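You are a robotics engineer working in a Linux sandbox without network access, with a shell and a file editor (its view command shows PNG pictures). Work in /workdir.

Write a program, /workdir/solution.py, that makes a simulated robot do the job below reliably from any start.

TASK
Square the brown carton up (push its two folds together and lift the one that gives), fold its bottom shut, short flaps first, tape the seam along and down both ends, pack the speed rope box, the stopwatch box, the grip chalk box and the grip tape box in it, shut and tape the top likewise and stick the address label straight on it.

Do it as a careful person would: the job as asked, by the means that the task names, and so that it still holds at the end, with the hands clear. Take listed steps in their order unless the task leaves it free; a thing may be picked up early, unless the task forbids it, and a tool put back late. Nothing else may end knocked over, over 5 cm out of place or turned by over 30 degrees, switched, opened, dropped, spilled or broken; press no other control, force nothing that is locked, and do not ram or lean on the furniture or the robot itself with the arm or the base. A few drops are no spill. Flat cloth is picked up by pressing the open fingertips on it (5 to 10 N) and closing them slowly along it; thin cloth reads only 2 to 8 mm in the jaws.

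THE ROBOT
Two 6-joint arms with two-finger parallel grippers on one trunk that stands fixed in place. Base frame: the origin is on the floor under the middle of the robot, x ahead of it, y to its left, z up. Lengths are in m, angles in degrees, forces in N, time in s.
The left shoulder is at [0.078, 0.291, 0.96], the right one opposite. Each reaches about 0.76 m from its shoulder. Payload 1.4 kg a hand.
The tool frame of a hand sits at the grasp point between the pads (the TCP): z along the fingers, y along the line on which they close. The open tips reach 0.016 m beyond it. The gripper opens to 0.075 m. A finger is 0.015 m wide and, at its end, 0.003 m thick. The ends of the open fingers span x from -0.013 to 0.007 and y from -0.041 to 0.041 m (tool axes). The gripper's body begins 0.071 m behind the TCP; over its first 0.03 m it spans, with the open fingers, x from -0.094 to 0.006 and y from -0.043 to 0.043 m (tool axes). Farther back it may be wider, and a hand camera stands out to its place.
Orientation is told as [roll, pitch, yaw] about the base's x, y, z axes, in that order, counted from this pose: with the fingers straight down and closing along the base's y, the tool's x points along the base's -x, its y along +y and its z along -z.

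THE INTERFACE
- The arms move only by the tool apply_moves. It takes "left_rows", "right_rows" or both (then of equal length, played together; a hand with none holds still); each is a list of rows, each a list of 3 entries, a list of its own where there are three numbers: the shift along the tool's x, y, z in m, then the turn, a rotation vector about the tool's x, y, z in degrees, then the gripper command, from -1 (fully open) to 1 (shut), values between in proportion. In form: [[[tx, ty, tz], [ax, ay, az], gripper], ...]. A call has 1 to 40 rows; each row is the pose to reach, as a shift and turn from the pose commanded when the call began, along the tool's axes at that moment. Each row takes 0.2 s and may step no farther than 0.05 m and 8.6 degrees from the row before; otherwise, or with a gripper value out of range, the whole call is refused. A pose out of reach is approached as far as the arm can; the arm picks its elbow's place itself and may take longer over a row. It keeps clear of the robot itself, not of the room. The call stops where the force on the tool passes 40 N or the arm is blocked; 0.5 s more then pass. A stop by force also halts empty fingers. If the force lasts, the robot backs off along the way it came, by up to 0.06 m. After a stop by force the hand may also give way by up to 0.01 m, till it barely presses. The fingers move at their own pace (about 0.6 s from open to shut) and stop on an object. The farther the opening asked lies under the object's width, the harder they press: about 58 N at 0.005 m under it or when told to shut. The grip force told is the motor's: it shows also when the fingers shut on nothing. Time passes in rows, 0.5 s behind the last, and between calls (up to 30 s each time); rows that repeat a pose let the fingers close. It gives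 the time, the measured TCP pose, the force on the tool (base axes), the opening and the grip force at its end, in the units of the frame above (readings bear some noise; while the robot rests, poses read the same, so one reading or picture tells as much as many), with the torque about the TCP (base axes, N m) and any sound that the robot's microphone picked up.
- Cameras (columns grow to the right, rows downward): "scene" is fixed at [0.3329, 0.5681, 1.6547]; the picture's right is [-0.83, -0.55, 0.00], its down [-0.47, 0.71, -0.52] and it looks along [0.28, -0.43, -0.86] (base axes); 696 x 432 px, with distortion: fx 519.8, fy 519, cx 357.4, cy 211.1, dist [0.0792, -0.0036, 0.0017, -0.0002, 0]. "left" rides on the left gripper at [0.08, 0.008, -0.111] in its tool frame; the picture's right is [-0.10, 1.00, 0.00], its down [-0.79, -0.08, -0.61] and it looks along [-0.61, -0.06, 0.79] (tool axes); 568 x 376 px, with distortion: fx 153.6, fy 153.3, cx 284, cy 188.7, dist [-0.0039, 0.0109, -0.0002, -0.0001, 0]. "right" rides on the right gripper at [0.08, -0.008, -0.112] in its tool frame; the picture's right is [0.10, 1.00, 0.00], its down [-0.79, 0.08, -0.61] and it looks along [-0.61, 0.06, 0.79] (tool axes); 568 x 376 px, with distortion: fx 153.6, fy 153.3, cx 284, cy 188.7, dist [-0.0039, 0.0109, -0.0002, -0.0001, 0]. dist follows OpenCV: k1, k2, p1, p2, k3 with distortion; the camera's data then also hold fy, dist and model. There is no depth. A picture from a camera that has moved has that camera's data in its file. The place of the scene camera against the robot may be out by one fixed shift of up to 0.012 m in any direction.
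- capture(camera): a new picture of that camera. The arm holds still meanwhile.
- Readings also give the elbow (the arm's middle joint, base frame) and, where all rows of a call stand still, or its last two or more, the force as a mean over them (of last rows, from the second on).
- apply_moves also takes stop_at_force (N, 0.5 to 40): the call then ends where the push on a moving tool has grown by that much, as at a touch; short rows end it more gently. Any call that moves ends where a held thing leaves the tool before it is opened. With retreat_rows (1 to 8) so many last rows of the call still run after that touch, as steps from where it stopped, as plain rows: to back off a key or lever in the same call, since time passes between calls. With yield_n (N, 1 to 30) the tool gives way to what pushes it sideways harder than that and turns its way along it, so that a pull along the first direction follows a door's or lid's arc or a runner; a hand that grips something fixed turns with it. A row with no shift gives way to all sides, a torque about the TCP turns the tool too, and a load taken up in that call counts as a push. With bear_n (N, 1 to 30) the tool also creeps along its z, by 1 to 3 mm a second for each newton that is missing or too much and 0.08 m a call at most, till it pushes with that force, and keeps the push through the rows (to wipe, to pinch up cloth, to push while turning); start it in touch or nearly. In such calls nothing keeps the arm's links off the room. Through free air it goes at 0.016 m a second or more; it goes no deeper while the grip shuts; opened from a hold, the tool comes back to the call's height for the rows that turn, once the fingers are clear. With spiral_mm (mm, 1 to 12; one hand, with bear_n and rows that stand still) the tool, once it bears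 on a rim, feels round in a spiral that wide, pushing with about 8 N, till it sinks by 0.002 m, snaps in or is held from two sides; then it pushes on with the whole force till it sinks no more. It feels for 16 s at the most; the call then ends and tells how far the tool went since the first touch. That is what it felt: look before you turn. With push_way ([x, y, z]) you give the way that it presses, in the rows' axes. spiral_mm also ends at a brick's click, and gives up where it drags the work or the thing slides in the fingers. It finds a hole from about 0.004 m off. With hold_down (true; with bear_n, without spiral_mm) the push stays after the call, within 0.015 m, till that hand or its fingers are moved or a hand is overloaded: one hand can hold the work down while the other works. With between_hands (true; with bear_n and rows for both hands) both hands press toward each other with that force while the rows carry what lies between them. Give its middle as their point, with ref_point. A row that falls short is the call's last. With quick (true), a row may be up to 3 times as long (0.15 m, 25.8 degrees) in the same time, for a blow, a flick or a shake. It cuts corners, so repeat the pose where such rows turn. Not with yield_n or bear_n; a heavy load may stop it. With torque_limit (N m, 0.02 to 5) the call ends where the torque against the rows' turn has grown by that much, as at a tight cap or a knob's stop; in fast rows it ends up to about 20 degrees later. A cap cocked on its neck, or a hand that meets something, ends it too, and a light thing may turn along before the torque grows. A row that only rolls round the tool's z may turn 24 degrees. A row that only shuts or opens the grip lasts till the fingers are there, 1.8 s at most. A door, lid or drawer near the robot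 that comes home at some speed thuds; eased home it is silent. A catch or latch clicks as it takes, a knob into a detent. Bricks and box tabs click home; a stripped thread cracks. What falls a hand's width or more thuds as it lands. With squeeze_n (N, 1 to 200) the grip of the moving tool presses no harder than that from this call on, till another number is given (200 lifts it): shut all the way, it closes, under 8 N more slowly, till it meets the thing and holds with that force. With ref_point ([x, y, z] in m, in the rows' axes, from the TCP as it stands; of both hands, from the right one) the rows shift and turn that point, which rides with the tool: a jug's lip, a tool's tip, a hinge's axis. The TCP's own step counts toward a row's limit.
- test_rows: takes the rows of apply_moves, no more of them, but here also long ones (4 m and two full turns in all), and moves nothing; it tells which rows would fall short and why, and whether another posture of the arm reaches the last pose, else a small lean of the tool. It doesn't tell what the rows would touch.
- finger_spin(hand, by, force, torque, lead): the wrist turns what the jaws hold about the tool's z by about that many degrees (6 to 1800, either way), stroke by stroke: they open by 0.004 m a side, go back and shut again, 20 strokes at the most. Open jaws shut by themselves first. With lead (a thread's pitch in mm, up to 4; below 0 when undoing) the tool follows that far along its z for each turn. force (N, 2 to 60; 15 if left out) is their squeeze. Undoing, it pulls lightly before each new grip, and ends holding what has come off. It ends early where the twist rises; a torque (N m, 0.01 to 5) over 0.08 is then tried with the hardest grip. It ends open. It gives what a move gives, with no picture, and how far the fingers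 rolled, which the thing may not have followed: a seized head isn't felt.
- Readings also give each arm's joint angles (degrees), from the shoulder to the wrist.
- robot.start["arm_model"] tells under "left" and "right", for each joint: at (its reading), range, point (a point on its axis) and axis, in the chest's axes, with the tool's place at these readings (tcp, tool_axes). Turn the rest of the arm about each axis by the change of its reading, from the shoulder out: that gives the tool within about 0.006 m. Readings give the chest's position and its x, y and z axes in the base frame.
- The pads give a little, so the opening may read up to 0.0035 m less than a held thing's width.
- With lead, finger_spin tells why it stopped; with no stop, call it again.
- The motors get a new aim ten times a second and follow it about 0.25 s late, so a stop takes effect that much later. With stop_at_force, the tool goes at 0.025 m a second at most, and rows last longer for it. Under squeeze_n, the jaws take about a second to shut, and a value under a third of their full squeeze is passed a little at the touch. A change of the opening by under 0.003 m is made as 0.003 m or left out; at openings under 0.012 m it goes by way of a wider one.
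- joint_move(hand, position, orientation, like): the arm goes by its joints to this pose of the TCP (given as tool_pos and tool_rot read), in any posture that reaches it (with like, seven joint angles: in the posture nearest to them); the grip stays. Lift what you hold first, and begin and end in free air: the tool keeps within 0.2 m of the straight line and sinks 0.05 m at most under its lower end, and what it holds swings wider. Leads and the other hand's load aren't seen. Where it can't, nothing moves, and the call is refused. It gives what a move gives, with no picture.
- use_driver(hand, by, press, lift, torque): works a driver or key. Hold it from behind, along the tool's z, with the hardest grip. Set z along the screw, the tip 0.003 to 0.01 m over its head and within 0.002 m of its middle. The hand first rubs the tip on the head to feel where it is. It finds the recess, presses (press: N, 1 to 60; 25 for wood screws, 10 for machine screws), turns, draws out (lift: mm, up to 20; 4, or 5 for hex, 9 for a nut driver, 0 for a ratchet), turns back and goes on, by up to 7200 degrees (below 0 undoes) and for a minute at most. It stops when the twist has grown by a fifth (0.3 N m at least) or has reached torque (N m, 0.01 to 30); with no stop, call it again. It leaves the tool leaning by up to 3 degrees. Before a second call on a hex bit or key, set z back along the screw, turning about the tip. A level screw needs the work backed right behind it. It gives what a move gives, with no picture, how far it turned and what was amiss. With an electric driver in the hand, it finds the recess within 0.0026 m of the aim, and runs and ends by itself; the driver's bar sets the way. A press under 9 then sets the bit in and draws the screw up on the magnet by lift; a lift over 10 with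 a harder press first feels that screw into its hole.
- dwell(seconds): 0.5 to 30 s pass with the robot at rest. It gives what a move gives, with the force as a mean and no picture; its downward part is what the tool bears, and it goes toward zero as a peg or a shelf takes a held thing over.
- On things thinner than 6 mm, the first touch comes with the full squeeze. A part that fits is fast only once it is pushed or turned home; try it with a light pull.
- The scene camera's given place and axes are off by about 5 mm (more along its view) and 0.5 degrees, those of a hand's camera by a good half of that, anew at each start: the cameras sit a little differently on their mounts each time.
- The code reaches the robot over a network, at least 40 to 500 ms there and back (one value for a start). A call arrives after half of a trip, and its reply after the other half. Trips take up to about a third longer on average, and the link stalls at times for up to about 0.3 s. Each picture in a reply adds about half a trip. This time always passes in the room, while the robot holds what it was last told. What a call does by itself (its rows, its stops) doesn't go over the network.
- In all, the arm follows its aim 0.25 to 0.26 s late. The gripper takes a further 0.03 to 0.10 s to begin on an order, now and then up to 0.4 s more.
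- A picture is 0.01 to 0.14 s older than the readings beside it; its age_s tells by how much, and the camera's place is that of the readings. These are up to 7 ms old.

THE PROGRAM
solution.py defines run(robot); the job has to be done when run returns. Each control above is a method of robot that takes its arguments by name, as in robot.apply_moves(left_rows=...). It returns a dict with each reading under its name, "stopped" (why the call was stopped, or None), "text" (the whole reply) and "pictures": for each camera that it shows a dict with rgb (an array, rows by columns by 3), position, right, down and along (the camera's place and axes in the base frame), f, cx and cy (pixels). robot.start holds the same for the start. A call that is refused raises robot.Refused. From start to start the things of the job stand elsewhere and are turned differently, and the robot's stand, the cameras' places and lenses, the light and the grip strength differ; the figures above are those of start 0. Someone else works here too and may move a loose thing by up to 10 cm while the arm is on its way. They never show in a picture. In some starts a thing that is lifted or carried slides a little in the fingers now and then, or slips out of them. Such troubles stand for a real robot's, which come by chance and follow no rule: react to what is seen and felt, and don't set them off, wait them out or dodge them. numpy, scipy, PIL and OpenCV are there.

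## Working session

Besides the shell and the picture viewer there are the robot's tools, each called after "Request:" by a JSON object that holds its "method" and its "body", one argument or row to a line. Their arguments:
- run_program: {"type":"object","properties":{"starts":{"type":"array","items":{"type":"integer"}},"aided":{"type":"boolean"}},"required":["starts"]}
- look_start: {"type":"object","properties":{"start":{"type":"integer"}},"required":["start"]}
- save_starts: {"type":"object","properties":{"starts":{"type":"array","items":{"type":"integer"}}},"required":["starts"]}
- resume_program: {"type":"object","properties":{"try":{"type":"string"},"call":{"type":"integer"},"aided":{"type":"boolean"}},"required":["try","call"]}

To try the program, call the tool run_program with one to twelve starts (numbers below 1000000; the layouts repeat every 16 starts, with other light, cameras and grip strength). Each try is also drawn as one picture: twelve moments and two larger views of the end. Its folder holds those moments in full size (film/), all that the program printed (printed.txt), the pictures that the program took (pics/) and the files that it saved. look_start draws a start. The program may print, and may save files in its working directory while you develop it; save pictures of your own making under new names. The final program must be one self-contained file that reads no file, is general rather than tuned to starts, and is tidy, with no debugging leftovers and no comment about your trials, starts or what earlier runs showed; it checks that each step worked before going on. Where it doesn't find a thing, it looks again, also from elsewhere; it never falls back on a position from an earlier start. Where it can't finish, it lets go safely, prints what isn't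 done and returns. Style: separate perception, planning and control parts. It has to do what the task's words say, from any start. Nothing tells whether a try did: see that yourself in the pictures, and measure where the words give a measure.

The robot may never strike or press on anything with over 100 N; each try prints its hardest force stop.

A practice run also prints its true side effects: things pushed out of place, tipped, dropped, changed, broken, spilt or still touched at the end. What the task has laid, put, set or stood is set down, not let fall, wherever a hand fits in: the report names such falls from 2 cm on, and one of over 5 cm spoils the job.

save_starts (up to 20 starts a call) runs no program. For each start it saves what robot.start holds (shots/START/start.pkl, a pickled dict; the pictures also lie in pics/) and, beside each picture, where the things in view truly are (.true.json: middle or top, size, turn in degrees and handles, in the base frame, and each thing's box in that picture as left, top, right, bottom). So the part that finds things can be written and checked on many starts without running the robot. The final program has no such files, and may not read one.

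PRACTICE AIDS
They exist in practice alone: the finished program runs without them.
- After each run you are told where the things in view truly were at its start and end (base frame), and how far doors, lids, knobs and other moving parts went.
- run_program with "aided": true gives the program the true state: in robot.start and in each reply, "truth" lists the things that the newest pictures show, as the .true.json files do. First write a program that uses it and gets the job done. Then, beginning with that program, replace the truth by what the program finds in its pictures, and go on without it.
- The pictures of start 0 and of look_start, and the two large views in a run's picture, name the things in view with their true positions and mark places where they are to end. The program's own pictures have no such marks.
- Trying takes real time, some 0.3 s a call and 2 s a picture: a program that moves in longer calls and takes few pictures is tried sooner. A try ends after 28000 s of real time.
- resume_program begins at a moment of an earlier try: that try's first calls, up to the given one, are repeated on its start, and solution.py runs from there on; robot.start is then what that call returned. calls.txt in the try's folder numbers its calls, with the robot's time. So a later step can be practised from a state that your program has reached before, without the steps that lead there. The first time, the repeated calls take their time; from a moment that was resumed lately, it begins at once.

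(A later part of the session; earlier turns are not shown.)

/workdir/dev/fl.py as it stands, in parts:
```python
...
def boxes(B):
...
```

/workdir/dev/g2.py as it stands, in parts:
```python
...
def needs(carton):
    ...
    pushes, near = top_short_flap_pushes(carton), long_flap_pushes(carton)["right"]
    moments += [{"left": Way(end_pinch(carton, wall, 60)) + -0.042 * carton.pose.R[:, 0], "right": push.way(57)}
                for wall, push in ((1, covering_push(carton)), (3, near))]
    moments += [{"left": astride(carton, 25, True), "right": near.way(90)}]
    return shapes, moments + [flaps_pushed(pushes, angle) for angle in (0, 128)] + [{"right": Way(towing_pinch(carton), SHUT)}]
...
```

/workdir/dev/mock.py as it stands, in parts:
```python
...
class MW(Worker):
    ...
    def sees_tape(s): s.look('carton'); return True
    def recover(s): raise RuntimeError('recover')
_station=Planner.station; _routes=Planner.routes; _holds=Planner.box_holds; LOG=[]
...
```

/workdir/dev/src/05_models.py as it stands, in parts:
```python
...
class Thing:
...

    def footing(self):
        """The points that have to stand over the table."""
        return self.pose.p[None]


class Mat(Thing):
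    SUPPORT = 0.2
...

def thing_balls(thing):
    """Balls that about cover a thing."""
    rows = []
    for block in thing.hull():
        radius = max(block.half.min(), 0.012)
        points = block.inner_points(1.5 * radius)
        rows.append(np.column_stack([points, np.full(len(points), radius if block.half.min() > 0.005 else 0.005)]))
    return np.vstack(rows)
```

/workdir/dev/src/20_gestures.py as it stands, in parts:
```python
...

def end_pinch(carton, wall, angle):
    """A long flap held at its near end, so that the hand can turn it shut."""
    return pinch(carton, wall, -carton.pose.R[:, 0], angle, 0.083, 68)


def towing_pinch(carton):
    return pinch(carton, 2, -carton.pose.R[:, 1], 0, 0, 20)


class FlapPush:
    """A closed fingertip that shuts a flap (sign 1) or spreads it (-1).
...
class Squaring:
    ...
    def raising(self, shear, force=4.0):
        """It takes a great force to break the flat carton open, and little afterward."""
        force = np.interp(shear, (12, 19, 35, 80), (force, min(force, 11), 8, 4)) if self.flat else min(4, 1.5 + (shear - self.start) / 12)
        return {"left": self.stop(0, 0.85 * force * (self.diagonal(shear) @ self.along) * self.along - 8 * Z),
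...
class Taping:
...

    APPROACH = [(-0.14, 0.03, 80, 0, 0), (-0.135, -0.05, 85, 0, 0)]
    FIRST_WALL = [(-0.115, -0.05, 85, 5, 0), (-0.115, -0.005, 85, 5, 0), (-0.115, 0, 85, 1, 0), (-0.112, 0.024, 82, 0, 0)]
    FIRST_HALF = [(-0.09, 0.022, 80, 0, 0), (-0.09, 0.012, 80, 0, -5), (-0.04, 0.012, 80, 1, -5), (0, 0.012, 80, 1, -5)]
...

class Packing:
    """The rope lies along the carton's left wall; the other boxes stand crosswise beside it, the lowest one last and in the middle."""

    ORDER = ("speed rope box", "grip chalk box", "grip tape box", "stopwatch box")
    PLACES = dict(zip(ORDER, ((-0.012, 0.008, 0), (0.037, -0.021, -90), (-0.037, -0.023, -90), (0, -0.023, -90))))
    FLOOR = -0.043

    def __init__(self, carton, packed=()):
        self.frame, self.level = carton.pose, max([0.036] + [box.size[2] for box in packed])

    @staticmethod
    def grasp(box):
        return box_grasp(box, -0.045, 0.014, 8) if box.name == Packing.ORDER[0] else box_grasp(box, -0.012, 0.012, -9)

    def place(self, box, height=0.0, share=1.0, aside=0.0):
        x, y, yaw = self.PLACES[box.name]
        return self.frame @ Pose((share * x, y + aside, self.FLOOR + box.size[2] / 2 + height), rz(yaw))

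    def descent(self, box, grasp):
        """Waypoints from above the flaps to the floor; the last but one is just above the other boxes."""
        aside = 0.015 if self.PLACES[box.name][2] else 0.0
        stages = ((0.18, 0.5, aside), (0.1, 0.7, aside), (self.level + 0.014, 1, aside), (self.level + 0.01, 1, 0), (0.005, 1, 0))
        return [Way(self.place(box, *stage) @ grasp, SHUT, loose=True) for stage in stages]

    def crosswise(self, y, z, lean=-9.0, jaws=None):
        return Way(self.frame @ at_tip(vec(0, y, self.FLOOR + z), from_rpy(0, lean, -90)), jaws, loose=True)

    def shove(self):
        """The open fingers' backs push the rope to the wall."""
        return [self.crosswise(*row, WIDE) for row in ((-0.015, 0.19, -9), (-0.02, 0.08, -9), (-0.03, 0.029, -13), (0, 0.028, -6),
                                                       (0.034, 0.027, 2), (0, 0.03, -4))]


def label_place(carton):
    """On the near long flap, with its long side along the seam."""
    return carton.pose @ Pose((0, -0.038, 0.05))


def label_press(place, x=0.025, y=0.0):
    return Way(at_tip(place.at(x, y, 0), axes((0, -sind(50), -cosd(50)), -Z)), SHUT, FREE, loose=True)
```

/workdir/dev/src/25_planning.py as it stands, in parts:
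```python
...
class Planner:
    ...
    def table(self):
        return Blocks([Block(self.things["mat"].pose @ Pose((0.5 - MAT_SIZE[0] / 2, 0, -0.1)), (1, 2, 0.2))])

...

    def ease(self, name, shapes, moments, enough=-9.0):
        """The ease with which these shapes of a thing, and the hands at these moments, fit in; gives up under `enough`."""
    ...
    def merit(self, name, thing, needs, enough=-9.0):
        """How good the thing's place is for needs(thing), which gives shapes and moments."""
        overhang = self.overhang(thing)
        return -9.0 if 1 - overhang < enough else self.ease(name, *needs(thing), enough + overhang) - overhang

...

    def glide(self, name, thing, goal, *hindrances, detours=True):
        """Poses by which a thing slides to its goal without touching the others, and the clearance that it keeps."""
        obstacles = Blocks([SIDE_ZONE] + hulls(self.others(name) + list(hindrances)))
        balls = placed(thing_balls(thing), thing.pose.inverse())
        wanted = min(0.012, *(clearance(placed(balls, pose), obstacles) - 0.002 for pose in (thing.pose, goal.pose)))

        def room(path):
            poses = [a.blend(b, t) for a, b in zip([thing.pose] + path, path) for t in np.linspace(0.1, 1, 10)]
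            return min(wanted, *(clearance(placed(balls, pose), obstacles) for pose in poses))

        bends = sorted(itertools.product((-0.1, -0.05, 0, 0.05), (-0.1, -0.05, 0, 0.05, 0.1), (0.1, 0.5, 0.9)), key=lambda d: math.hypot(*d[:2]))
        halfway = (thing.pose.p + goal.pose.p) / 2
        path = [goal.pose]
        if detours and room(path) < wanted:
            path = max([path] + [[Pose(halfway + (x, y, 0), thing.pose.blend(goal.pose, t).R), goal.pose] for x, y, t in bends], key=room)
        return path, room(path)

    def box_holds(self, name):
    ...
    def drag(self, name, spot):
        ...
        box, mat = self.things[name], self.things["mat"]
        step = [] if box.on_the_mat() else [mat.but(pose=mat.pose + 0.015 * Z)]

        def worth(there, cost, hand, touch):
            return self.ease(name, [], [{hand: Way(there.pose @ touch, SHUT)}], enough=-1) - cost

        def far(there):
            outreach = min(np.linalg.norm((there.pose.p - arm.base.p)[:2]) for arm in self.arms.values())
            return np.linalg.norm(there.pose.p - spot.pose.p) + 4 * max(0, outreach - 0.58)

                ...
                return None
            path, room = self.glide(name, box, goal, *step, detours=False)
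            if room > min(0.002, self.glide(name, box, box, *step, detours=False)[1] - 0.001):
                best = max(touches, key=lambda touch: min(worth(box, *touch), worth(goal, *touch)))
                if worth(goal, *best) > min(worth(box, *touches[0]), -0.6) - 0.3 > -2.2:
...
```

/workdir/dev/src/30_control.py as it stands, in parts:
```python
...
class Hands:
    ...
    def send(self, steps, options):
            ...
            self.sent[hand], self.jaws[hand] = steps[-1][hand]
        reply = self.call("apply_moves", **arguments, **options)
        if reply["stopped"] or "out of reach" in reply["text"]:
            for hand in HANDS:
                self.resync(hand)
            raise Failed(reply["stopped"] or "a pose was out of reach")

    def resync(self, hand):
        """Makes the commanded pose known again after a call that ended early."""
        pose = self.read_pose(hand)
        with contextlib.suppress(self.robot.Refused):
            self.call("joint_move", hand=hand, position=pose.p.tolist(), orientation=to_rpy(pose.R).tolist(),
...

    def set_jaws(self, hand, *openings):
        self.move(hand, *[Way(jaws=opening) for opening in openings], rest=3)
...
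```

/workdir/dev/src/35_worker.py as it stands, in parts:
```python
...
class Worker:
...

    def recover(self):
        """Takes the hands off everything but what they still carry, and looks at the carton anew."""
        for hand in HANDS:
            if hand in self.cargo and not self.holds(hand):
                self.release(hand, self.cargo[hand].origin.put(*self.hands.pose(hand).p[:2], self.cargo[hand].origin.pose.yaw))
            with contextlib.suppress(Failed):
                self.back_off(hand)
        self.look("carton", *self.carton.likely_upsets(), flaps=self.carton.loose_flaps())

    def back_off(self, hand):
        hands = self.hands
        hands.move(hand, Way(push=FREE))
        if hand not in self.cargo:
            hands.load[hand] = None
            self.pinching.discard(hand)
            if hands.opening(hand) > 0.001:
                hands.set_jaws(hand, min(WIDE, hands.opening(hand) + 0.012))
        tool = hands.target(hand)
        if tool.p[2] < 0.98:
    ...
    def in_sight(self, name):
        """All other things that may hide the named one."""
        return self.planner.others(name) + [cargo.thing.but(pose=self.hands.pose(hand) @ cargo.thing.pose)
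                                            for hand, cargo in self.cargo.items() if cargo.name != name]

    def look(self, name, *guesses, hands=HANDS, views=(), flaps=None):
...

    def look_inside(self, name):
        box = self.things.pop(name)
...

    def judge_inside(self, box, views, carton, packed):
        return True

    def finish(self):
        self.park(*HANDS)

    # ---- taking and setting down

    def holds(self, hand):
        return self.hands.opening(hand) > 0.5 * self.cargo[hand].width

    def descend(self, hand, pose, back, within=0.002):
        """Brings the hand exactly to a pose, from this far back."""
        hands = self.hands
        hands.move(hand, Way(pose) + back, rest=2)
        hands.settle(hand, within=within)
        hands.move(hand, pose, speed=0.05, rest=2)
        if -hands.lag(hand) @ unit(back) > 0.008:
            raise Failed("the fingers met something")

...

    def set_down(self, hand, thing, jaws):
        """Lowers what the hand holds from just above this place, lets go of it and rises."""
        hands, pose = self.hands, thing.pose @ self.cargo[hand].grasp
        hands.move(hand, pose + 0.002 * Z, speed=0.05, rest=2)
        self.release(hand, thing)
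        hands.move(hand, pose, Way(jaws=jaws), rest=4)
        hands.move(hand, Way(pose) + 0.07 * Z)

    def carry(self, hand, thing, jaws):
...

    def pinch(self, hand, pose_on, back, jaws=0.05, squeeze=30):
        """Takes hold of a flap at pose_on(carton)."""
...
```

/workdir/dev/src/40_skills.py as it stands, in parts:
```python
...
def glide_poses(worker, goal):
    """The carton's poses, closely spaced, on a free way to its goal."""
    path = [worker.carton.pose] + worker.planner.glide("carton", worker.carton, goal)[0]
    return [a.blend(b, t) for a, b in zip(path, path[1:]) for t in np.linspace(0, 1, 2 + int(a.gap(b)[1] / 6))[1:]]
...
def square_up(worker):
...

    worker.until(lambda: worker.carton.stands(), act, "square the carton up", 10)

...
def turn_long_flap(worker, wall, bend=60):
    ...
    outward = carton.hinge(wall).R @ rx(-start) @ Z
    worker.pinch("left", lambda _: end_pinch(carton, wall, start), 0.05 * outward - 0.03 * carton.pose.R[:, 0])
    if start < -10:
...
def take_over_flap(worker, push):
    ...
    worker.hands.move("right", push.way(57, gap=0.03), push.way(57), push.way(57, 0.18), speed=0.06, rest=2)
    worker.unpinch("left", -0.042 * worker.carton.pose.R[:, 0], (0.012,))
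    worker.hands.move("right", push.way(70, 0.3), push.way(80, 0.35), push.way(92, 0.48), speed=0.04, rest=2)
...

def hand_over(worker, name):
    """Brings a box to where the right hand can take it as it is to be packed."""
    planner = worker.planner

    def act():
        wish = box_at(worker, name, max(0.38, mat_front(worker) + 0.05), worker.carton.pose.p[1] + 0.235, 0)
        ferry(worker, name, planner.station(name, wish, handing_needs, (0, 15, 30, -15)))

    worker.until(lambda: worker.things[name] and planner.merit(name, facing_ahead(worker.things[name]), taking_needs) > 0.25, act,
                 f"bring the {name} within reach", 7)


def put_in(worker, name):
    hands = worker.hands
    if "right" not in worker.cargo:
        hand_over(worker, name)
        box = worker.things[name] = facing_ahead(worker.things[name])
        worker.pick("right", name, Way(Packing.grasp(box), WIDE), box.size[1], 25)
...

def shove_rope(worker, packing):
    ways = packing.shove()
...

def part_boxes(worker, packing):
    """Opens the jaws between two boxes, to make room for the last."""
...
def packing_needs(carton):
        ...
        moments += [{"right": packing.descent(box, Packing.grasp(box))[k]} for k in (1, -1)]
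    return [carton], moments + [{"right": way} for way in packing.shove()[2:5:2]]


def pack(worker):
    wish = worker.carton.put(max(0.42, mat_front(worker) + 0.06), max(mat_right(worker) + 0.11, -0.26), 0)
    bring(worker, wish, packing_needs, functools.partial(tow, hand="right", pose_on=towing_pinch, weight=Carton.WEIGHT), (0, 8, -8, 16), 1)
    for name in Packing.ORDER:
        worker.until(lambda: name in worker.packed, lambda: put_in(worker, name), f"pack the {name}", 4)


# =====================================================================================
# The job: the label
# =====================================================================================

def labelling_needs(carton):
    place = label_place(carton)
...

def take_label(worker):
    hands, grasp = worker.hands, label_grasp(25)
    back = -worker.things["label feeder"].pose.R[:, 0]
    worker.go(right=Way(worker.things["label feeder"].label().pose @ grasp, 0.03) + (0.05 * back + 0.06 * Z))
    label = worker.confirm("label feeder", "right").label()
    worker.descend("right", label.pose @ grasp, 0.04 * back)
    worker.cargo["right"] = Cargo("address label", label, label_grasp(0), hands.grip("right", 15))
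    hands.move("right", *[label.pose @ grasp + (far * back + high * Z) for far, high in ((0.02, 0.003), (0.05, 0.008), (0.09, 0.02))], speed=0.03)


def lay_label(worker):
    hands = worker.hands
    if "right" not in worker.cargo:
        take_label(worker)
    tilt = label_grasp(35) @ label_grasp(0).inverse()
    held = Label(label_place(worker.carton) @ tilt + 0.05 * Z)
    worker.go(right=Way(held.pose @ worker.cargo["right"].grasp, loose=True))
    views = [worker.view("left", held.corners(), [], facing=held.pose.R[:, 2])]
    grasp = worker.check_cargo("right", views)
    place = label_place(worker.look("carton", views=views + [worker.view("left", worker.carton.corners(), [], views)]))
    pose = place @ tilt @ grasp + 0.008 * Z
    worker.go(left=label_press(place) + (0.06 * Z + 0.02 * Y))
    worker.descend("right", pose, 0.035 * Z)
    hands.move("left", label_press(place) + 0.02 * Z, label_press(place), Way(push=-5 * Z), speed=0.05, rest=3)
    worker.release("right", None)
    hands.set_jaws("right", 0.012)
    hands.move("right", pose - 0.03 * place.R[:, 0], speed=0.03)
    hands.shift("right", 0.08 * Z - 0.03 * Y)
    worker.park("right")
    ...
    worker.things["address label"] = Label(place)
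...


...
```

```bash
cd /workdir/dev; export OMP_NUM_THREADS=1 OPENBLAS_NUM_THREADS=1; cp -r src /tmp/src_ctx13; cat > e1.py <<'E'
from ed import *
put('05_','def thing_balls','''
def thing_balls(thing):
    """Balls that about cover a thing."""
    rows = []
    for block in thing.hull():
        radius = max(block.half.min(), 0.012)
        points = block.inner_points(1.5 * radius)
        rows.append(np.column_stack([points, np.full(len(points), radius if block.half.min() > 0.005 else 0.005)]))
        if not isinstance(block, Disc):
            rows.append(np.column_stack([block.corners(), np.zeros(8)]))
    return np.vstack(rows)
''')
sub('05_','''    def footing(self):
        return np.vstack([wall.corners() for wall in self.blocks()[:4]])
''','''    def footing(self):
        return np.vstack([wall.corners() for wall in self.blocks()[:4]])

    def surrounds(self, point):
        return (abs(self.pose.local(point)[:2]) < (self.LENGTH / 2, self.WIDTH / 2)).all()
''')
put('25_','def ease(','''
    def ease(self, name, shapes, moments, room=NOTHING, enough=-9.0):
        """The ease with which these shapes of a thing, and the hands at these moments, fit in; gives up under `enough`.

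        The shapes also have to leave some room free, which is given by balls."""
        obstacles, table, fingers = self.obstacles(name), self.table(), 2 * len(FINGER_BALLS)
        worst = min([1.0, clearance(room, Blocks(hulls(shapes))) / 0.02] + [clearance(thing_balls(shape), obstacles) / 0.012 for shape in shapes])
        for moment in moments:
            bodies = []
            for hand, way in moment.items():
                arm = self.arms[hand]
                pose = arm.eased(way.pose, 8) if way.loose else way.pose
                angles = arm.solve(pose)
                worst = min(worst, (arm.margin(angles) + 1) / 8, 1 - pose.gap(way.pose)[1] / 40)
                if worst < enough or angles is None:
                    return worst
                bodies.append(arm_balls(arm, angles, WIDE if way.jaws is None else way.jaws))
                tips, rest = bodies[-1][:fingers], bodies[-1][fingers:]
                worst = min(worst, min(clearance(tips, obstacles), clearance(rest, obstacles) - 0.005, clearance(rest, table)) / 0.012)
            if len(bodies) == 2:
                worst = min(worst, apart(*bodies) / 0.012)
        return worst
''')
sub('25_','''which gives shapes and moments."""''','''which gives what ease() asks for."""''')
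sub('25_','*needs(thing), enough + overhang)','*needs(thing), enough=enough + overhang)')
sub('25_','''        wanted = min(0.012, *(clearance(placed(balls, pose), obstacles) - 0.002 for pose in (thing.pose, goal.pose)))

        def room(path):
            poses = [a.blend(b, t) for a, b in zip([thing.pose] + path, path) for t in np.linspace(0.1, 1, 10)]
            return min(wanted, *(clearance(placed(balls, pose), obstacles) for pose in poses))
''','''        first, last = [clearance(placed(balls, pose), obstacles) for pose in (thing.pose, goal.pose)]

        def slack(path):
            poses = [a.blend(b, t) for a, b in zip([thing.pose] + path, path) for t in np.linspace(0.1, 1, 10)]
            wanted = np.interp(np.linspace(0, 1, len(poses) + 1)[1:], (0, 0.4, 0.6, 1), np.minimum(0.012, (first, 1, 1, last)) - 0.002)
            return min(0, *(clearance(placed(balls, pose), obstacles) - least for pose, least in zip(poses, wanted)))
''')
sub('25_','''        bends = sorted(itertools.product((-0.1, -0.05, 0, 0.05), (-0.1, -0.05, 0, 0.05, 0.1), (0.1, 0.5, 0.9)), key=lambda d: math.hypot(*d[:2]))
        halfway = (thing.pose.p + goal.pose.p) / 2
        path = [goal.pose]
        if detours and room(path) < wanted:
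            path = max([path] + [[Pose(halfway + (x, y, 0), thing.pose.blend(goal.pose, t).R), goal.pose] for x, y, t in bends], key=room)
        return path, room(path)
''','''        path, halfway, steps = [goal.pose], (thing.pose.p + goal.pose.p) / 2, (-0.1, -0.05, -0.02, 0, 0.02, 0.05, 0.1)
        if slack(path) < 0:
            bends = sorted(itertools.product(steps[:-1], steps, (0.5, 0.1, 0.9)), key=lambda bend: math.hypot(*bend[:2]))
            path = max([path] + [[Pose(halfway + (x, y, 0), thing.pose.blend(goal.pose, t).R), goal.pose] for x, y, t in bends], key=slack)
        return path
''')
sub('25_','''    def glide(self, name, thing, goal, *hindrances, detours=True):
        """Poses by which a thing slides to its goal without touching the others, and the clearance that it keeps."""
        obstacles = Blocks([SIDE_ZONE] + hulls(self.others(name) + list(hindrances)))
        balls = placed(thing_balls(thing), thing.pose.inverse())
''','''    def glide(self, name, thing, goal):
        """Poses by which a thing slides to its goal, clear of the others."""
        obstacles, balls = self.obstacles(name), placed(thing_balls(thing), thing.pose.inverse())
''')
sub('25_','''        step = [] if box.on_the_mat() else [mat.but(pose=mat.pose + 0.015 * Z)]

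''','''        step = [] if box.on_the_mat() else [mat.but(pose=mat.pose + 0.015 * Z)]
        obstacles, balls = Blocks([SIDE_ZONE] + hulls(self.others(name) + step)), thing_balls(box)

        def room(there):
            shift = np.r_[there.pose.p - box.pose.p, 0]
            return min(clearance(balls + t * shift, obstacles) for t in np.linspace(0.1, 1, 10))

''')
sub('25_','''            path, room = self.glide(name, box, goal, *step, detours=False)
            if room > min(0.002, self.glide(name, box, box, *step, detours=False)[1] - 0.001):
''','''            if room(goal) > min(0.002, room(box) - 0.001):
''')
sub('40_','worker.planner.glide("carton", worker.carton, goal)[0]','worker.planner.glide("carton", worker.carton, goal)')
# squaring
sub('20_','np.interp(shear, (12, 19, 35, 80), (force, min(force, 11), 8, 4))','np.interp(shear, (17, 26, 40, 80), (force, min(force, 12), 8, 4))')
sub('40_','act, "square the carton up", 10)','act, "square the carton up", 14)')
# the spread flap
put('20_','def end_pinch','''
def end_pinch(carton, wall, angle):
    """A long flap held at its near end, so that the hand can turn it shut; a little farther on where it is spread toward the trunk."""
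    return pinch(carton, wall, -carton.pose.R[:, 0], angle, 0.06 if wall == 3 and carton.upper[3] < -30 else 0.083, 68)


def off_the_end(carton, pose):
    """The shift that takes the fingertips at this pose out beyond the near end of the long flaps."""
    return -(carton.pose.local(pose.at(TIP))[0] + 0.11) * carton.pose.R[:, 0]
''')
sub('40_','''0.05 * outward - 0.03 * carton.pose.R[:, 0])''','''0.045 * outward - 0.03 * carton.pose.R[:, 0] * (start > -30))''')
sub('40_','''worker.unpinch("left", -0.042 * worker.carton.pose.R[:, 0], (0.012,))''','''worker.unpinch("left", off_the_end(worker.carton, worker.hands.target("left")), (0.012,))''')
sub('40_','''        moments += [{"left": Way(end_pinch(carton, wall, 60)) + -0.042 * carton.pose.R[:, 0], "right": push.way(57)}
                    for wall, push in ((1, covering_push(carton)), (3, near))]
''','''        for wall, push in ((1, covering_push(carton)), (3, near)):
            pose = end_pinch(carton, wall, 60)
            moments += [{"left": Way(pose) + shift, "right": push.way(57)} for shift in (FREE, off_the_end(carton, pose))]
''')
# taping
sub('20_','(-0.135, -0.05, 85, 0, 0)]','(-0.135, -0.032, 85, 0, 0)]')
sub('20_','[(-0.115, -0.05, 85, 5, 0), (-0.115, -0.005, 85, 5, 0),','[(-0.115, -0.032, 85, 5, 0), (-0.115, -0.005, 85, 5, 0),')
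sub('20_','-0.052,','-0.043,',6)
# packing
put('20_','class Packing','''
class Packing:
    """The rope lies along the carton's left wall; the other boxes stand crosswise beside it, the lowest one last and in the middle.

    What is packed is given by name, in the carton's frame."""

    ORDER = ROPE, CHALK, TAPE, WATCH = "speed rope box", "grip chalk box", "grip tape box", "stopwatch box"
    PLACES = dict(zip(ORDER, ((-0.012, 0.008, 0), (0.037, -0.023, -90), (-0.037, -0.031, -90), (0, -0.033, -90))))
    FLOOR, TIPS = -0.043, -0.011

    def __init__(self, carton, packed=None):
        self.frame, self.packed = carton.pose, packed or {}
        self.level = max([0.036] + [box.corners()[:, 2].max() - self.FLOOR for box in self.packed.values()])

    @classmethod
    def grasp(cls, box):
        """Off the box's middle, so that the hand passes between the spread flaps."""
        return box_grasp(box, -0.045, 0.014, 8) if box.name == cls.ROPE else box_grasp(box, cls.PLACES[box.name][1] - cls.TIPS, 0.012, -9)

    def room_beside_rope(self):
        return self.packed[self.ROPE].corners()[:, 1].min() + (Carton.WIDTH - Carton.BOARD) / 2

    def gap(self):
        """The middle and the width of the room between the two outer boxes."""
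        if self.TAPE not in self.packed:
            return 0.0, 0.0
        near, far = self.packed[self.TAPE].corners()[:, 0].max(), self.packed[self.CHALK].corners()[:, 0].min()
        return np.clip((near + far) / 2, -0.02, 0.02), far - near

    def place(self, box, height=0.0, share=1.0, aside=0.0):
        x, y, yaw = self.PLACES[box.name]
        x += self.gap()[0] * (box.name == self.WATCH)
        return self.frame @ Pose((share * x, y + aside, self.FLOOR + box.size[2] / 2 + height), rz(yaw))

    def descent(self, box, grasp):
        """Waypoints from above the flaps to the floor; the last but one is just above the other boxes."""
        aside = 0.017 * (box.name != self.ROPE)
        stages = ((0.18, 0.5, aside), (0.1, 0.7, aside), (self.level + 0.014, 1, aside), (self.level + 0.01, 1, 0), (0.005, 1, 0))
        return [Way(self.place(box, *stage) @ grasp, SHUT, loose=True) for stage in stages]

    def crosswise(self, y, z, lean=-9.0, jaws=None, x=0.0):
        return Way(self.frame @ at_tip(vec(x, y, self.FLOOR + z), from_rpy(0, lean, -90)), jaws, loose=True)

    def way_out(self):
        """The last waypoint gives the camera a view of all that is inside."""
        return [self.crosswise(self.TIPS, height) for height in (self.level + 0.03, 0.19)]

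    def shove(self):
        """The open fingers' backs push the rope to the wall."""
        return [self.crosswise(*row, WIDE) for row in ((-0.015, 0.19, -9), (-0.02, 0.08, -9), (-0.03, 0.029, -13), (0, 0.028, -6),
                                                       (0.036, 0.027, 2), (0, 0.03, -4))]

    def parting(self):
        """The shut fingertips above the gap between the outer boxes, and in it."""
        return [self.crosswise(-0.022, height, -12, SHUT, self.gap()[0]) for height in (self.level + 0.014, 0.023)]


def packing_pinch(carton):
    """The left hand holds the near short flap, against the shove."""
    return pinch(carton, 2, carton.pose.R[:, 1])
''')
put('40_','def hand_over','''
def hand_over(worker, name):
    """Brings a box to where the right hand can take it as it is to be packed."""
    planner = worker.planner

    def ready():
        box = worker.things[name]
        return name in worker.packed or box and planner.merit(name, facing_ahead(box), taking_needs) > 0.25

    def act():
        if "left" in worker.cargo or "right" in worker.cargo:
            worker.put_back(*worker.cargo)
        wish = box_at(worker, name, max(0.38, mat_front(worker) + 0.05), worker.carton.pose.p[1] + 0.235, 0)
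        ferry(worker, name, planner.station(name, wish, handing_needs, (0, 15, 30, -15)))

    worker.until(ready, act, f"bring the {name} within reach", 8)
''')
put('40_','def put_in','''
def take_box(worker, name):
    hand_over(worker, name)
    if name not in worker.packed:
        box = worker.things[name] = facing_ahead(worker.things[name])
        worker.pick("right", name, Way(Packing.grasp(box), WIDE), box.size[1], 25)
        worker.hands.shift("right", 0.03 * Z)


def put_in(worker, name):
    hands, cargo = worker.hands, worker.cargo["right"]
    worker.go(right=Packing(worker.carton, worker.packed).descent(cargo.thing, cargo.grasp)[0])
    views = [worker.picture("right"), worker.view("left", worker.carton.corners(), [])]
    packing = Packing(worker.look("carton", hands=["left"], views=views), worker.packed)
    *above, floor = packing.descent(cargo.thing, worker.check_cargo("right", views))
    worker.park("left")
    hands.move("right", *above, speed=0.08, rest=2)
    hands.settle("right")
    hands.lower("right", floor)
    worker.release("right", None)
    worker.stow(cargo.thing.but(pose=packing.place(cargo.thing)))
    hands.set_jaws("right", cargo.thing.size[1] + 0.008)
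    hands.move("right", Way(hands.target("right")) + 0.025 * Z, *packing.way_out())
    worker.look_inside()
''')
put('40_','def shove_rope','''
def shove_rope(worker):
    hands, packing = worker.hands, Packing(worker.carton, worker.packed)
    ways = packing.shove()
    worker.go(right=ways[0])
    worker.pinch("left", packing_pinch, 0.05 * Z)
    hands.move("right", *ways[1:3], speed=0.06, rest=2)
    hands.move("right", *ways[3:5], speed=0.03, rest=2)
    hands.move("right", ways[5], *packing.way_out())
    worker.unpinch("left", 0.06 * Z)
    worker.look_inside()
''')
put('40_','def part_boxes','''
def part_boxes(worker):
    """Opens the jaws between two boxes, to make room for the last."""
    hands, packing = worker.hands, Packing(worker.carton, worker.packed)
    above, between = packing.parting()
    worker.go(right=packing.way_out()[-1])
    worker.park("left")
    hands.move("right", Way(jaws=SHUT), packing.way_out()[0], above, speed=0.08, rest=3)
    hands.settle("right")
    if packing.gap()[1] > 0.01 and hands.lower("right", between):
        hands.set_jaws("right", *np.arange(0.015, 0.076, 0.006))
        hands.move("right", Way(jaws=0.05))
    hands.move("right", *packing.way_out())
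    worker.look_inside()
''')
sub('40_','''    return [carton], moments + [{"right": way} for way in packing.shove()[2:5:2]]''','''    return [carton], moments + [{"right": way, "left": Way(packing_pinch(carton), SHUT)} for way in packing.shove()[2:5:2]]''')
sub('40_','''    for name in Packing.ORDER:
        worker.until(lambda: name in worker.packed, lambda: put_in(worker, name), f"pack the {name}", 4)
''','''    for name in Packing.ORDER:
        with contextlib.suppress(Failed):  # without room on the floor, a box comes to rest on the others
            if name == Packing.CHALK:
                worker.until(lambda: packing().room_beside_rope() > 0.094, lambda: shove_rope(worker), "shove the rope to the wall")
            if name == Packing.WATCH:
                worker.until(lambda: packing().gap()[1] > 0.072, lambda: part_boxes(worker), "part the boxes", 2)
        worker.until(lambda: name in worker.packed, lambda: (put_in if worker.cargo else take_box)(worker, name), f"pack the {name}", 8)
''')
sub('40_','''def pack(worker):
''','''def pack(worker):
    def packing():
        return Packing(worker.carton, worker.packed)

''')
sub('40_','def put_in(worker, name):\n    hands, cargo = worker.hands, worker.cargo["right"]\n','def put_in(worker, name):\n    hands, cargo = worker.hands, worker.cargo["right"]\n')
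# control
sub('30_','''    def set_jaws(self''','''    def relieve(self, hand):
        """Stops the hand pressing on whatever holds it off its target; returns whether anything did."""
        lag = self.lag(hand)
        if np.linalg.norm(lag) > 0.008:
            self.move(hand, Way(self.target(hand) - lag + 0.002 * unit(lag), push=FREE), speed=0.05, rest=2)
        return np.linalg.norm(lag) > 0.008

    def lower(self, hand, way):
        """Goes to a waypoint bit by bit, and stays where something bears the hand first; returns whether it got there."""
        start, goal = self.target(hand), way.pose_for(self.arms[hand])
        for share in np.linspace(0, 1, 2 + int(start.gap(goal)[0] / 0.011))[1:]:
            self.move(hand, start.blend(goal, share), speed=0.04, rest=2)
            if self.lag(hand)[2] < -0.007 and self.relieve(hand):
                return False
        return True

    def set_jaws(self''')
sub('30_','''        reply = self.call("apply_moves", **arguments, **options)
        if reply["stopped"] or "out of reach" in reply["text"]:
            for hand in HANDS:
                self.resync(hand)
            raise Failed(reply["stopped"] or "a pose was out of reach")
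''','''        try:
            reply = self.call("apply_moves", **arguments, **options)
            trouble = reply["stopped"] or "out of reach" in reply["text"] and "a pose was out of reach"
        except self.robot.Refused as refusal:
            trouble = str(refusal)
        if trouble:
            for hand in HANDS:
                self.resync(hand)
            raise Failed(trouble)
''')
# worker
put('35_','def recover','''
    def recover(self):
        """Takes the hands off everything but what they still carry, and looks at the carton and at anything dropped."""
        dropped = []
        for hand in HANDS:
            if hand in self.cargo and not self.holds(hand):
                cargo, tool = self.cargo[hand], self.hands.pose(hand)
                dropped.append(cargo.name)
                self.release(hand, cargo.origin.put(*tool.at(cargo.thing.pose.p)[:2], (tool @ cargo.thing.pose).yaw))
            with contextlib.suppress(Failed):
                self.back_off(hand)
        with contextlib.suppress(Failed):
            self.look("carton", *self.carton.likely_upsets(), flaps=self.carton.loose_flaps())
            for name in dropped:
                thing = self.look(name)
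                if isinstance(thing, Box) and self.carton.surrounds(thing.pose.p):
                    self.stow(thing)
''')
sub('35_','''        hands.move(hand, Way(push=FREE))
        if hand not in self.cargo:''','''        hands.move(hand, Way(push=FREE))
        hands.relieve(hand)
        if hand not in self.cargo:''')
put('35_','def look_inside','''
    def look_inside(self):
        """Finds out, from above, how the packed boxes lie."""
        views = [self.picture("right"), self.view("left", self.carton.corners(), [])]
        carton = self.look("carton", hands=["left"], views=views)
        self.packed = self.judge_inside(carton, views, self.packed)
''')
put('35_','def judge_inside','''
    def judge_inside(self, carton, views, packed):
        return fit_contents(carton, views, packed)
''')
put('35_','def finish','''
    def finish(self):
        """Sets down whatever is still held, and takes the hands clear."""
        for hand in HANDS:
            with contextlib.suppress(Failed):
                if not self.idle(hand):
                    self.back_off(hand)
                if hand in self.cargo:
                    self.put_back(hand)
        with contextlib.suppress(Failed):
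            self.park(*HANDS)
''')
sub('35_','''    def set_down(self''','''    def stow(self, box):
        """From now on the box belongs to the carton's contents."""
        self.packed[box.name], self.things[box.name] = box.but(pose=self.carton.pose.inverse() @ box.pose), None

    def set_down(self''')
sub('35_','''        hands.move(hand, pose + 0.002 * Z, speed=0.05, rest=2)
        self.release(hand, thing)
        hands.move(hand, pose, Way(jaws=jaws), rest=4)
        hands.move(hand, Way(pose) + 0.07 * Z)
''','''        hands.lower(hand, Way(pose + 0.002 * Z))
        self.release(hand, thing)
        hands.move(hand, hands.target(hand) - 0.002 * Z, Way(jaws=jaws), rest=4)
        hands.move(hand, Way(hands.target(hand)) + 0.07 * Z)
''')
sub('35_','''    def pinch(self, hand''','''    def put_back(self, hand):
        self.carry(hand, self.cargo[hand].origin, min(WIDE, self.cargo[hand].width + 0.03))

    def pinch(self, hand''')
sub('35_','''        if -hands.lag(hand) @ unit(back) > 0.008:
''','''        if -hands.lag(hand) @ unit(back) > 0.008 or np.linalg.norm(hands.lag(hand)) > 0.016:
''')
sub('35_','''        return self.planner.others(name) + [cargo.thing.but(pose=self.hands.pose(hand) @ cargo.thing.pose)
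                                            for hand, cargo in self.cargo.items() if cargo.name != name]
''','''        held = [cargo.thing.but(pose=self.hands.pose(hand) @ cargo.thing.pose) for hand, cargo in self.cargo.items() if cargo.name != name]
        return self.planner.others(name) + held + [box.but(pose=self.carton.pose @ box.pose) for box in self.packed.values()]
''')
# label
put('40_','def labelling_needs','''
def label_taking(label):
    """The right hand at the label that stands out of the feeder, and on its way back."""
    return [Way(label.pose @ label_grasp(25) + label.pose.R @ (-far, 0, high)) for far, high in ((0, 0), (0.02, 0.003), (0.05, 0.008), (0.09, 0.02))]


def labelling_needs(worker, carton):
    place, arm = label_place(carton), worker.hands.arms["right"]
    postures = [arm.solve(way.pose) for way in label_taking(worker.things["label feeder"].label())]
    room = np.vstack([NOTHING] + [arm_balls(arm, angles, 0.03) for angles in postures if angles is not None])
    return [carton], [{"right": Way(place @ label_grasp(35), SHUT), "left": label_press(place)}, side_hold(carton)], room
''')
put('40_','def take_label','''
def take_label(worker):
    hands, back = worker.hands, -worker.things["label feeder"].pose.R[:, 0]
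    worker.go(right=Way(label_taking(worker.things["label feeder"].label())[0].pose, 0.03) + (0.05 * back + 0.06 * Z))
    label = worker.confirm("label feeder", "right").label()
    at, *away = label_taking(label)
    worker.descend("right", at.pose, 0.04 * back)
    if hands.grip("right", 15) < 0.0001:
        raise Failed("the fingers did not get hold of the address label")
    worker.cargo["right"] = Cargo("address label", label, label_grasp(0), hands.opening("right"))
    hands.move("right", *away, speed=0.03)
''')
put('40_','def lay_label','''
def lay_label(worker):
    """The left fingertip tacks the label's free end down before the jaws let go."""
    hands, tilt = worker.hands, label_grasp(35) @ label_grasp(0).inverse()
    held = Label(label_place(worker.carton) @ tilt + 0.05 * Z)
    worker.go(right=Way(held.pose @ worker.cargo["right"].grasp, loose=True))
    views = []
    for _ in range(2):
        views.append(worker.view("left", np.vstack([held.corners()] * 4 + [worker.carton.corners()[:32]]), [], views, held.pose.R[:, 2]))
    place = label_place(worker.look("carton", hands=["left"], views=views))
    pose = place @ tilt @ worker.check_cargo("right", views) + 0.008 * Z
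    worker.go(left=label_press(place) + (0.06 * Z + 0.02 * Y))
    worker.descend("right", pose, 0.035 * Z)
    hands.move("left", label_press(place) + 0.02 * Z, label_press(place), Way(push=-5 * Z), speed=0.05, rest=3)
    worker.release("right", Label(place))
    hands.set_jaws("right", 0.012)
    hands.move("right", pose - 0.03 * place.R[:, 0], speed=0.03)
    hands.shift("right", 0.08 * Z - 0.03 * Y)
    worker.park("right")


def press_label(worker):
    hands, place = worker.hands, worker.things["address label"].pose
    if hands.target("left").gap(label_press(place).pose)[0] > 0.03:
        worker.go(left=label_press(place) + 0.04 * Z)
    for x, y in ((0, 0), (-0.028, 0.015), (-0.028, -0.015), (0.03, -0.015), (0.03, 0.015)):
        hands.move("left", Way(push=FREE), Way(hands.target("left")) + 0.012 * Z, label_press(place, x, y) + 0.012 * Z,
                   label_press(place, x, y), Way(push=-5 * Z), speed=0.05, rest=2)
    hands.move("left", Way(push=FREE), label_press(place) + 0.07 * Z)
    return worker.look("address label")
''')
put('40_','def stick_label','''
def stick_label(worker):
    pressed = []

    def laid():
        label = worker.things.get("address label")
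        return label is not None and worker.carton.surrounds(label.pose.p) and label.pose.p[2] > worker.carton.pose.p[2] + 0.04

    wish = worker.carton.put(*worker.carton.pose.p[:2], 0)
    bring(worker, wish, functools.partial(labelling_needs, worker), slide_by_the_sides, (0, -10, 10, -20, 20), 0.8)
    worker.until(laid, lambda: (lay_label if worker.cargo else take_label)(worker), "lay the label on", 6)
    worker.until(lambda: pressed, lambda: pressed.append(press_label(worker)), "press the label down", 2)
    if abs(wrap(pressed[0].pose.yaw - worker.carton.heading, 180)) > 6:
        raise Failed("the label is not straight")
''')
sub('60_','''        except (Failed, robot.Refused) as trouble:''','''        except Exception as trouble:''')
open('src/12_tracking.py','a').write('''

def fit_contents(carton, views, packed):
    """The packed boxes, which are given and returned in the carton's frame, where the views show them."""
    return packed
''')
sub('25_','''        return Blocks([Block(self.things["mat"].pose @ Pose((0.5 - MAT_SIZE[0] / 2, 0, -0.1)), (1, 2, 0.2))])''','''        mat = self.things.get("mat") or Mat(Pose((0.35, 0, MAT)))
        return Blocks([Block(mat.pose @ Pose((0.5 - MAT_SIZE[0] / 2, 0, -0.1)), (1, 2, 0.2))])''')
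E
python e1.py; python - <<'E'
s=open('/workdir/dev/mock.py').read()
s=s.replace("    def recover(s)","""    def judge_inside(s,c,views,packed):
        f=sys._getframe(2).f_code.co_name; P=dict(packed)
        if f=='shove_rope': P[Packing.ROPE]=P[Packing.ROPE].varied(0,0.042,0)
        if f=='part_boxes': P[Packing.CHALK]=P[Packing.CHALK].varied(0.03,0,0); P[Packing.TAPE]=P[Packing.TAPE].varied(-0.03,0,0)
        return P
    def recover(s)""")
open('/workdir/dev/mock.py','w').write(s)
E
(python mock.py 'range(8)' > /tmp/m0.txt 2>&1 &  python mock.py 'range(8,16)' > /tmp/m1.txt 2>&1; wait); cat /tmp/m0.txt /tmp/m1.txt | cut -c1-420
```

```text
== 0 ok calls 477 rows 5304 pics 105 16s
   [slack shove_rope:699 -13]
   shove_rope:700 apart -25; take_label:770 label feeder r -28
While trying to pack the grip tape box: could not bring the grip tape box within reach
== 1 FAIL Failed('could not bring the grip tape box within reach') until:52 < hand_over:667 < take_box:671 < <lambda>:742 < until:47 calls 371 rows 3622 pics 84 27s
   bring/squa (0.44,-0.18,-105) 0.3 lay_g/gun_ tape(0.46,-0.46,46) 0.6 [slack shove_rope:699 -21]
   shove_rope:700 apart -39
== 2 ok calls 476 rows 5269 pics 103 19s
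   [slack shove_rope:699 -20]
   shove_rope:700 apart -31; take_label:770 label feeder r -29
== 3 ok calls 492 rows 5438 pics 107 22s
   [slack shove_rope:699 -20] [slack ferry:635 -44] [slack ferry:635 -14]
   shove_rope:700 apart -22; take_label:770 label feeder r -29
== 4 ok calls 478 rows 5349 pics 103 23s
   bring/squa (0.51,-0.25,-92) 0.1 [slack shove_rope:699 -16]
   lead_fold:139 tape gun r -3; shove_rope:700 apart -33; ferry:634 margin l 1; take_label:770 label feeder r -28
== 5 ok calls 472 rows 5223 pics 103 30s
   [slack shove_rope:699 -15] bring/need (0.49,-0.07,-28) 0.2
   shove_rope:700 apart -22; take_label:770 label feeder r -28
== 6 ok calls 471 rows 5175 pics 103 32s
   bring/squa (0.45,-0.03,-76) 0.1 [slack shove_rope:699 -15] bring/need (0.49,-0.11,-33) 0.4
   lead_fold:139 grip tape l 2; break_open:173 grip tape l 2; overbend_folds:183 grip tape l 2; shove_rope:700 apart -25; turn_long_flap:308 apart -4; take_label:770 label feeder r -29
== 7 ok calls 466 rows 5152 pics 99 18s
   [slack shove_rope:699 -15]
   shove_rope:700 apart -23; take_label:770 label feeder r -29
== 8 ok calls 494 rows 5378 pics 111 39s
   bring/squa (0.39,0.00,-78) 0.5 [slack shove_rope:699 -17] bring/need (0.53,0.01,-33) 0.1
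   shove_rope:700 apart -17; play:495 apart -25; take_label:770 label feeder r -28
While trying to square the carton up: the right hand cannot reach [0.217, -0.059, 0.873]
== 9 FAIL Failed('the right hand cannot reach [0.217, -0.059, 0.873]') reach:187 < follow:167 < move:191 < stand_on_its_head:206 < act:223 < until:47 calls 36 rows 440 pics 12 10s
   bring/squa (0.31,-0.07,-90) -0.3
   lead_fold:139 stopwatch l -0; break_open:173 stopwatch l -0; overbend_folds:183 stopwatch l -0; stand_on_its_head:205 margin r -3
== 10 ok calls 500 rows 5495 pics 107 22s
   [slack shove_rope:699 -20] [slack ferry:635 -15]
   shove_rope:700 apart -30; take_label:770 label feeder r -29
== 11 ok calls 505 rows 5497 pics 109 22s
   [slack shove_rope:699 -15]
   shove_rope:700 apart -23; take_label:770 label feeder r -28
== 12 ok calls 479 rows 5428 pics 103 31s
   bring/squa (0.39,-0.18,-89) -0.1 [slack shove_rope:699 -21]
   stand_on_its_head:205 margin r 0; shove_rope:700 apart -40; drag_box:611 apart -1; take_label:770 label feeder r -28
== 13 ok calls 480 rows 5330 pics 103 31s
   bring/squa (0.39,-0.03,-76) 0.2 [slack shove_rope:699 -24] [slack ferry:634 -13] bring/need (0.52,-0.02,-33) 0.6
   shove_rope:700 apart -19; play:495 apart -4; take_label:770 label feeder r -29
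== 14 ok calls 500 rows 5634 pics 109 23s
   bring/squa (0.45,-0.18,-99) 0.6 [slack shove_rope:699 -17]
   shove_rope:700 apart -31; take_label:770 label feeder r -29
== 15 ok calls 471 rows 5224 pics 103 25s
   bring/squa (0.37,-0.23,-91) -0.2 [slack shove_rope:699 -20]
   stand_on_its_head:205 margin r -1; stand_on_its_head:206 margin r -1; shove_rope:700 apart -33; take_label:770 label feeder r -29
```

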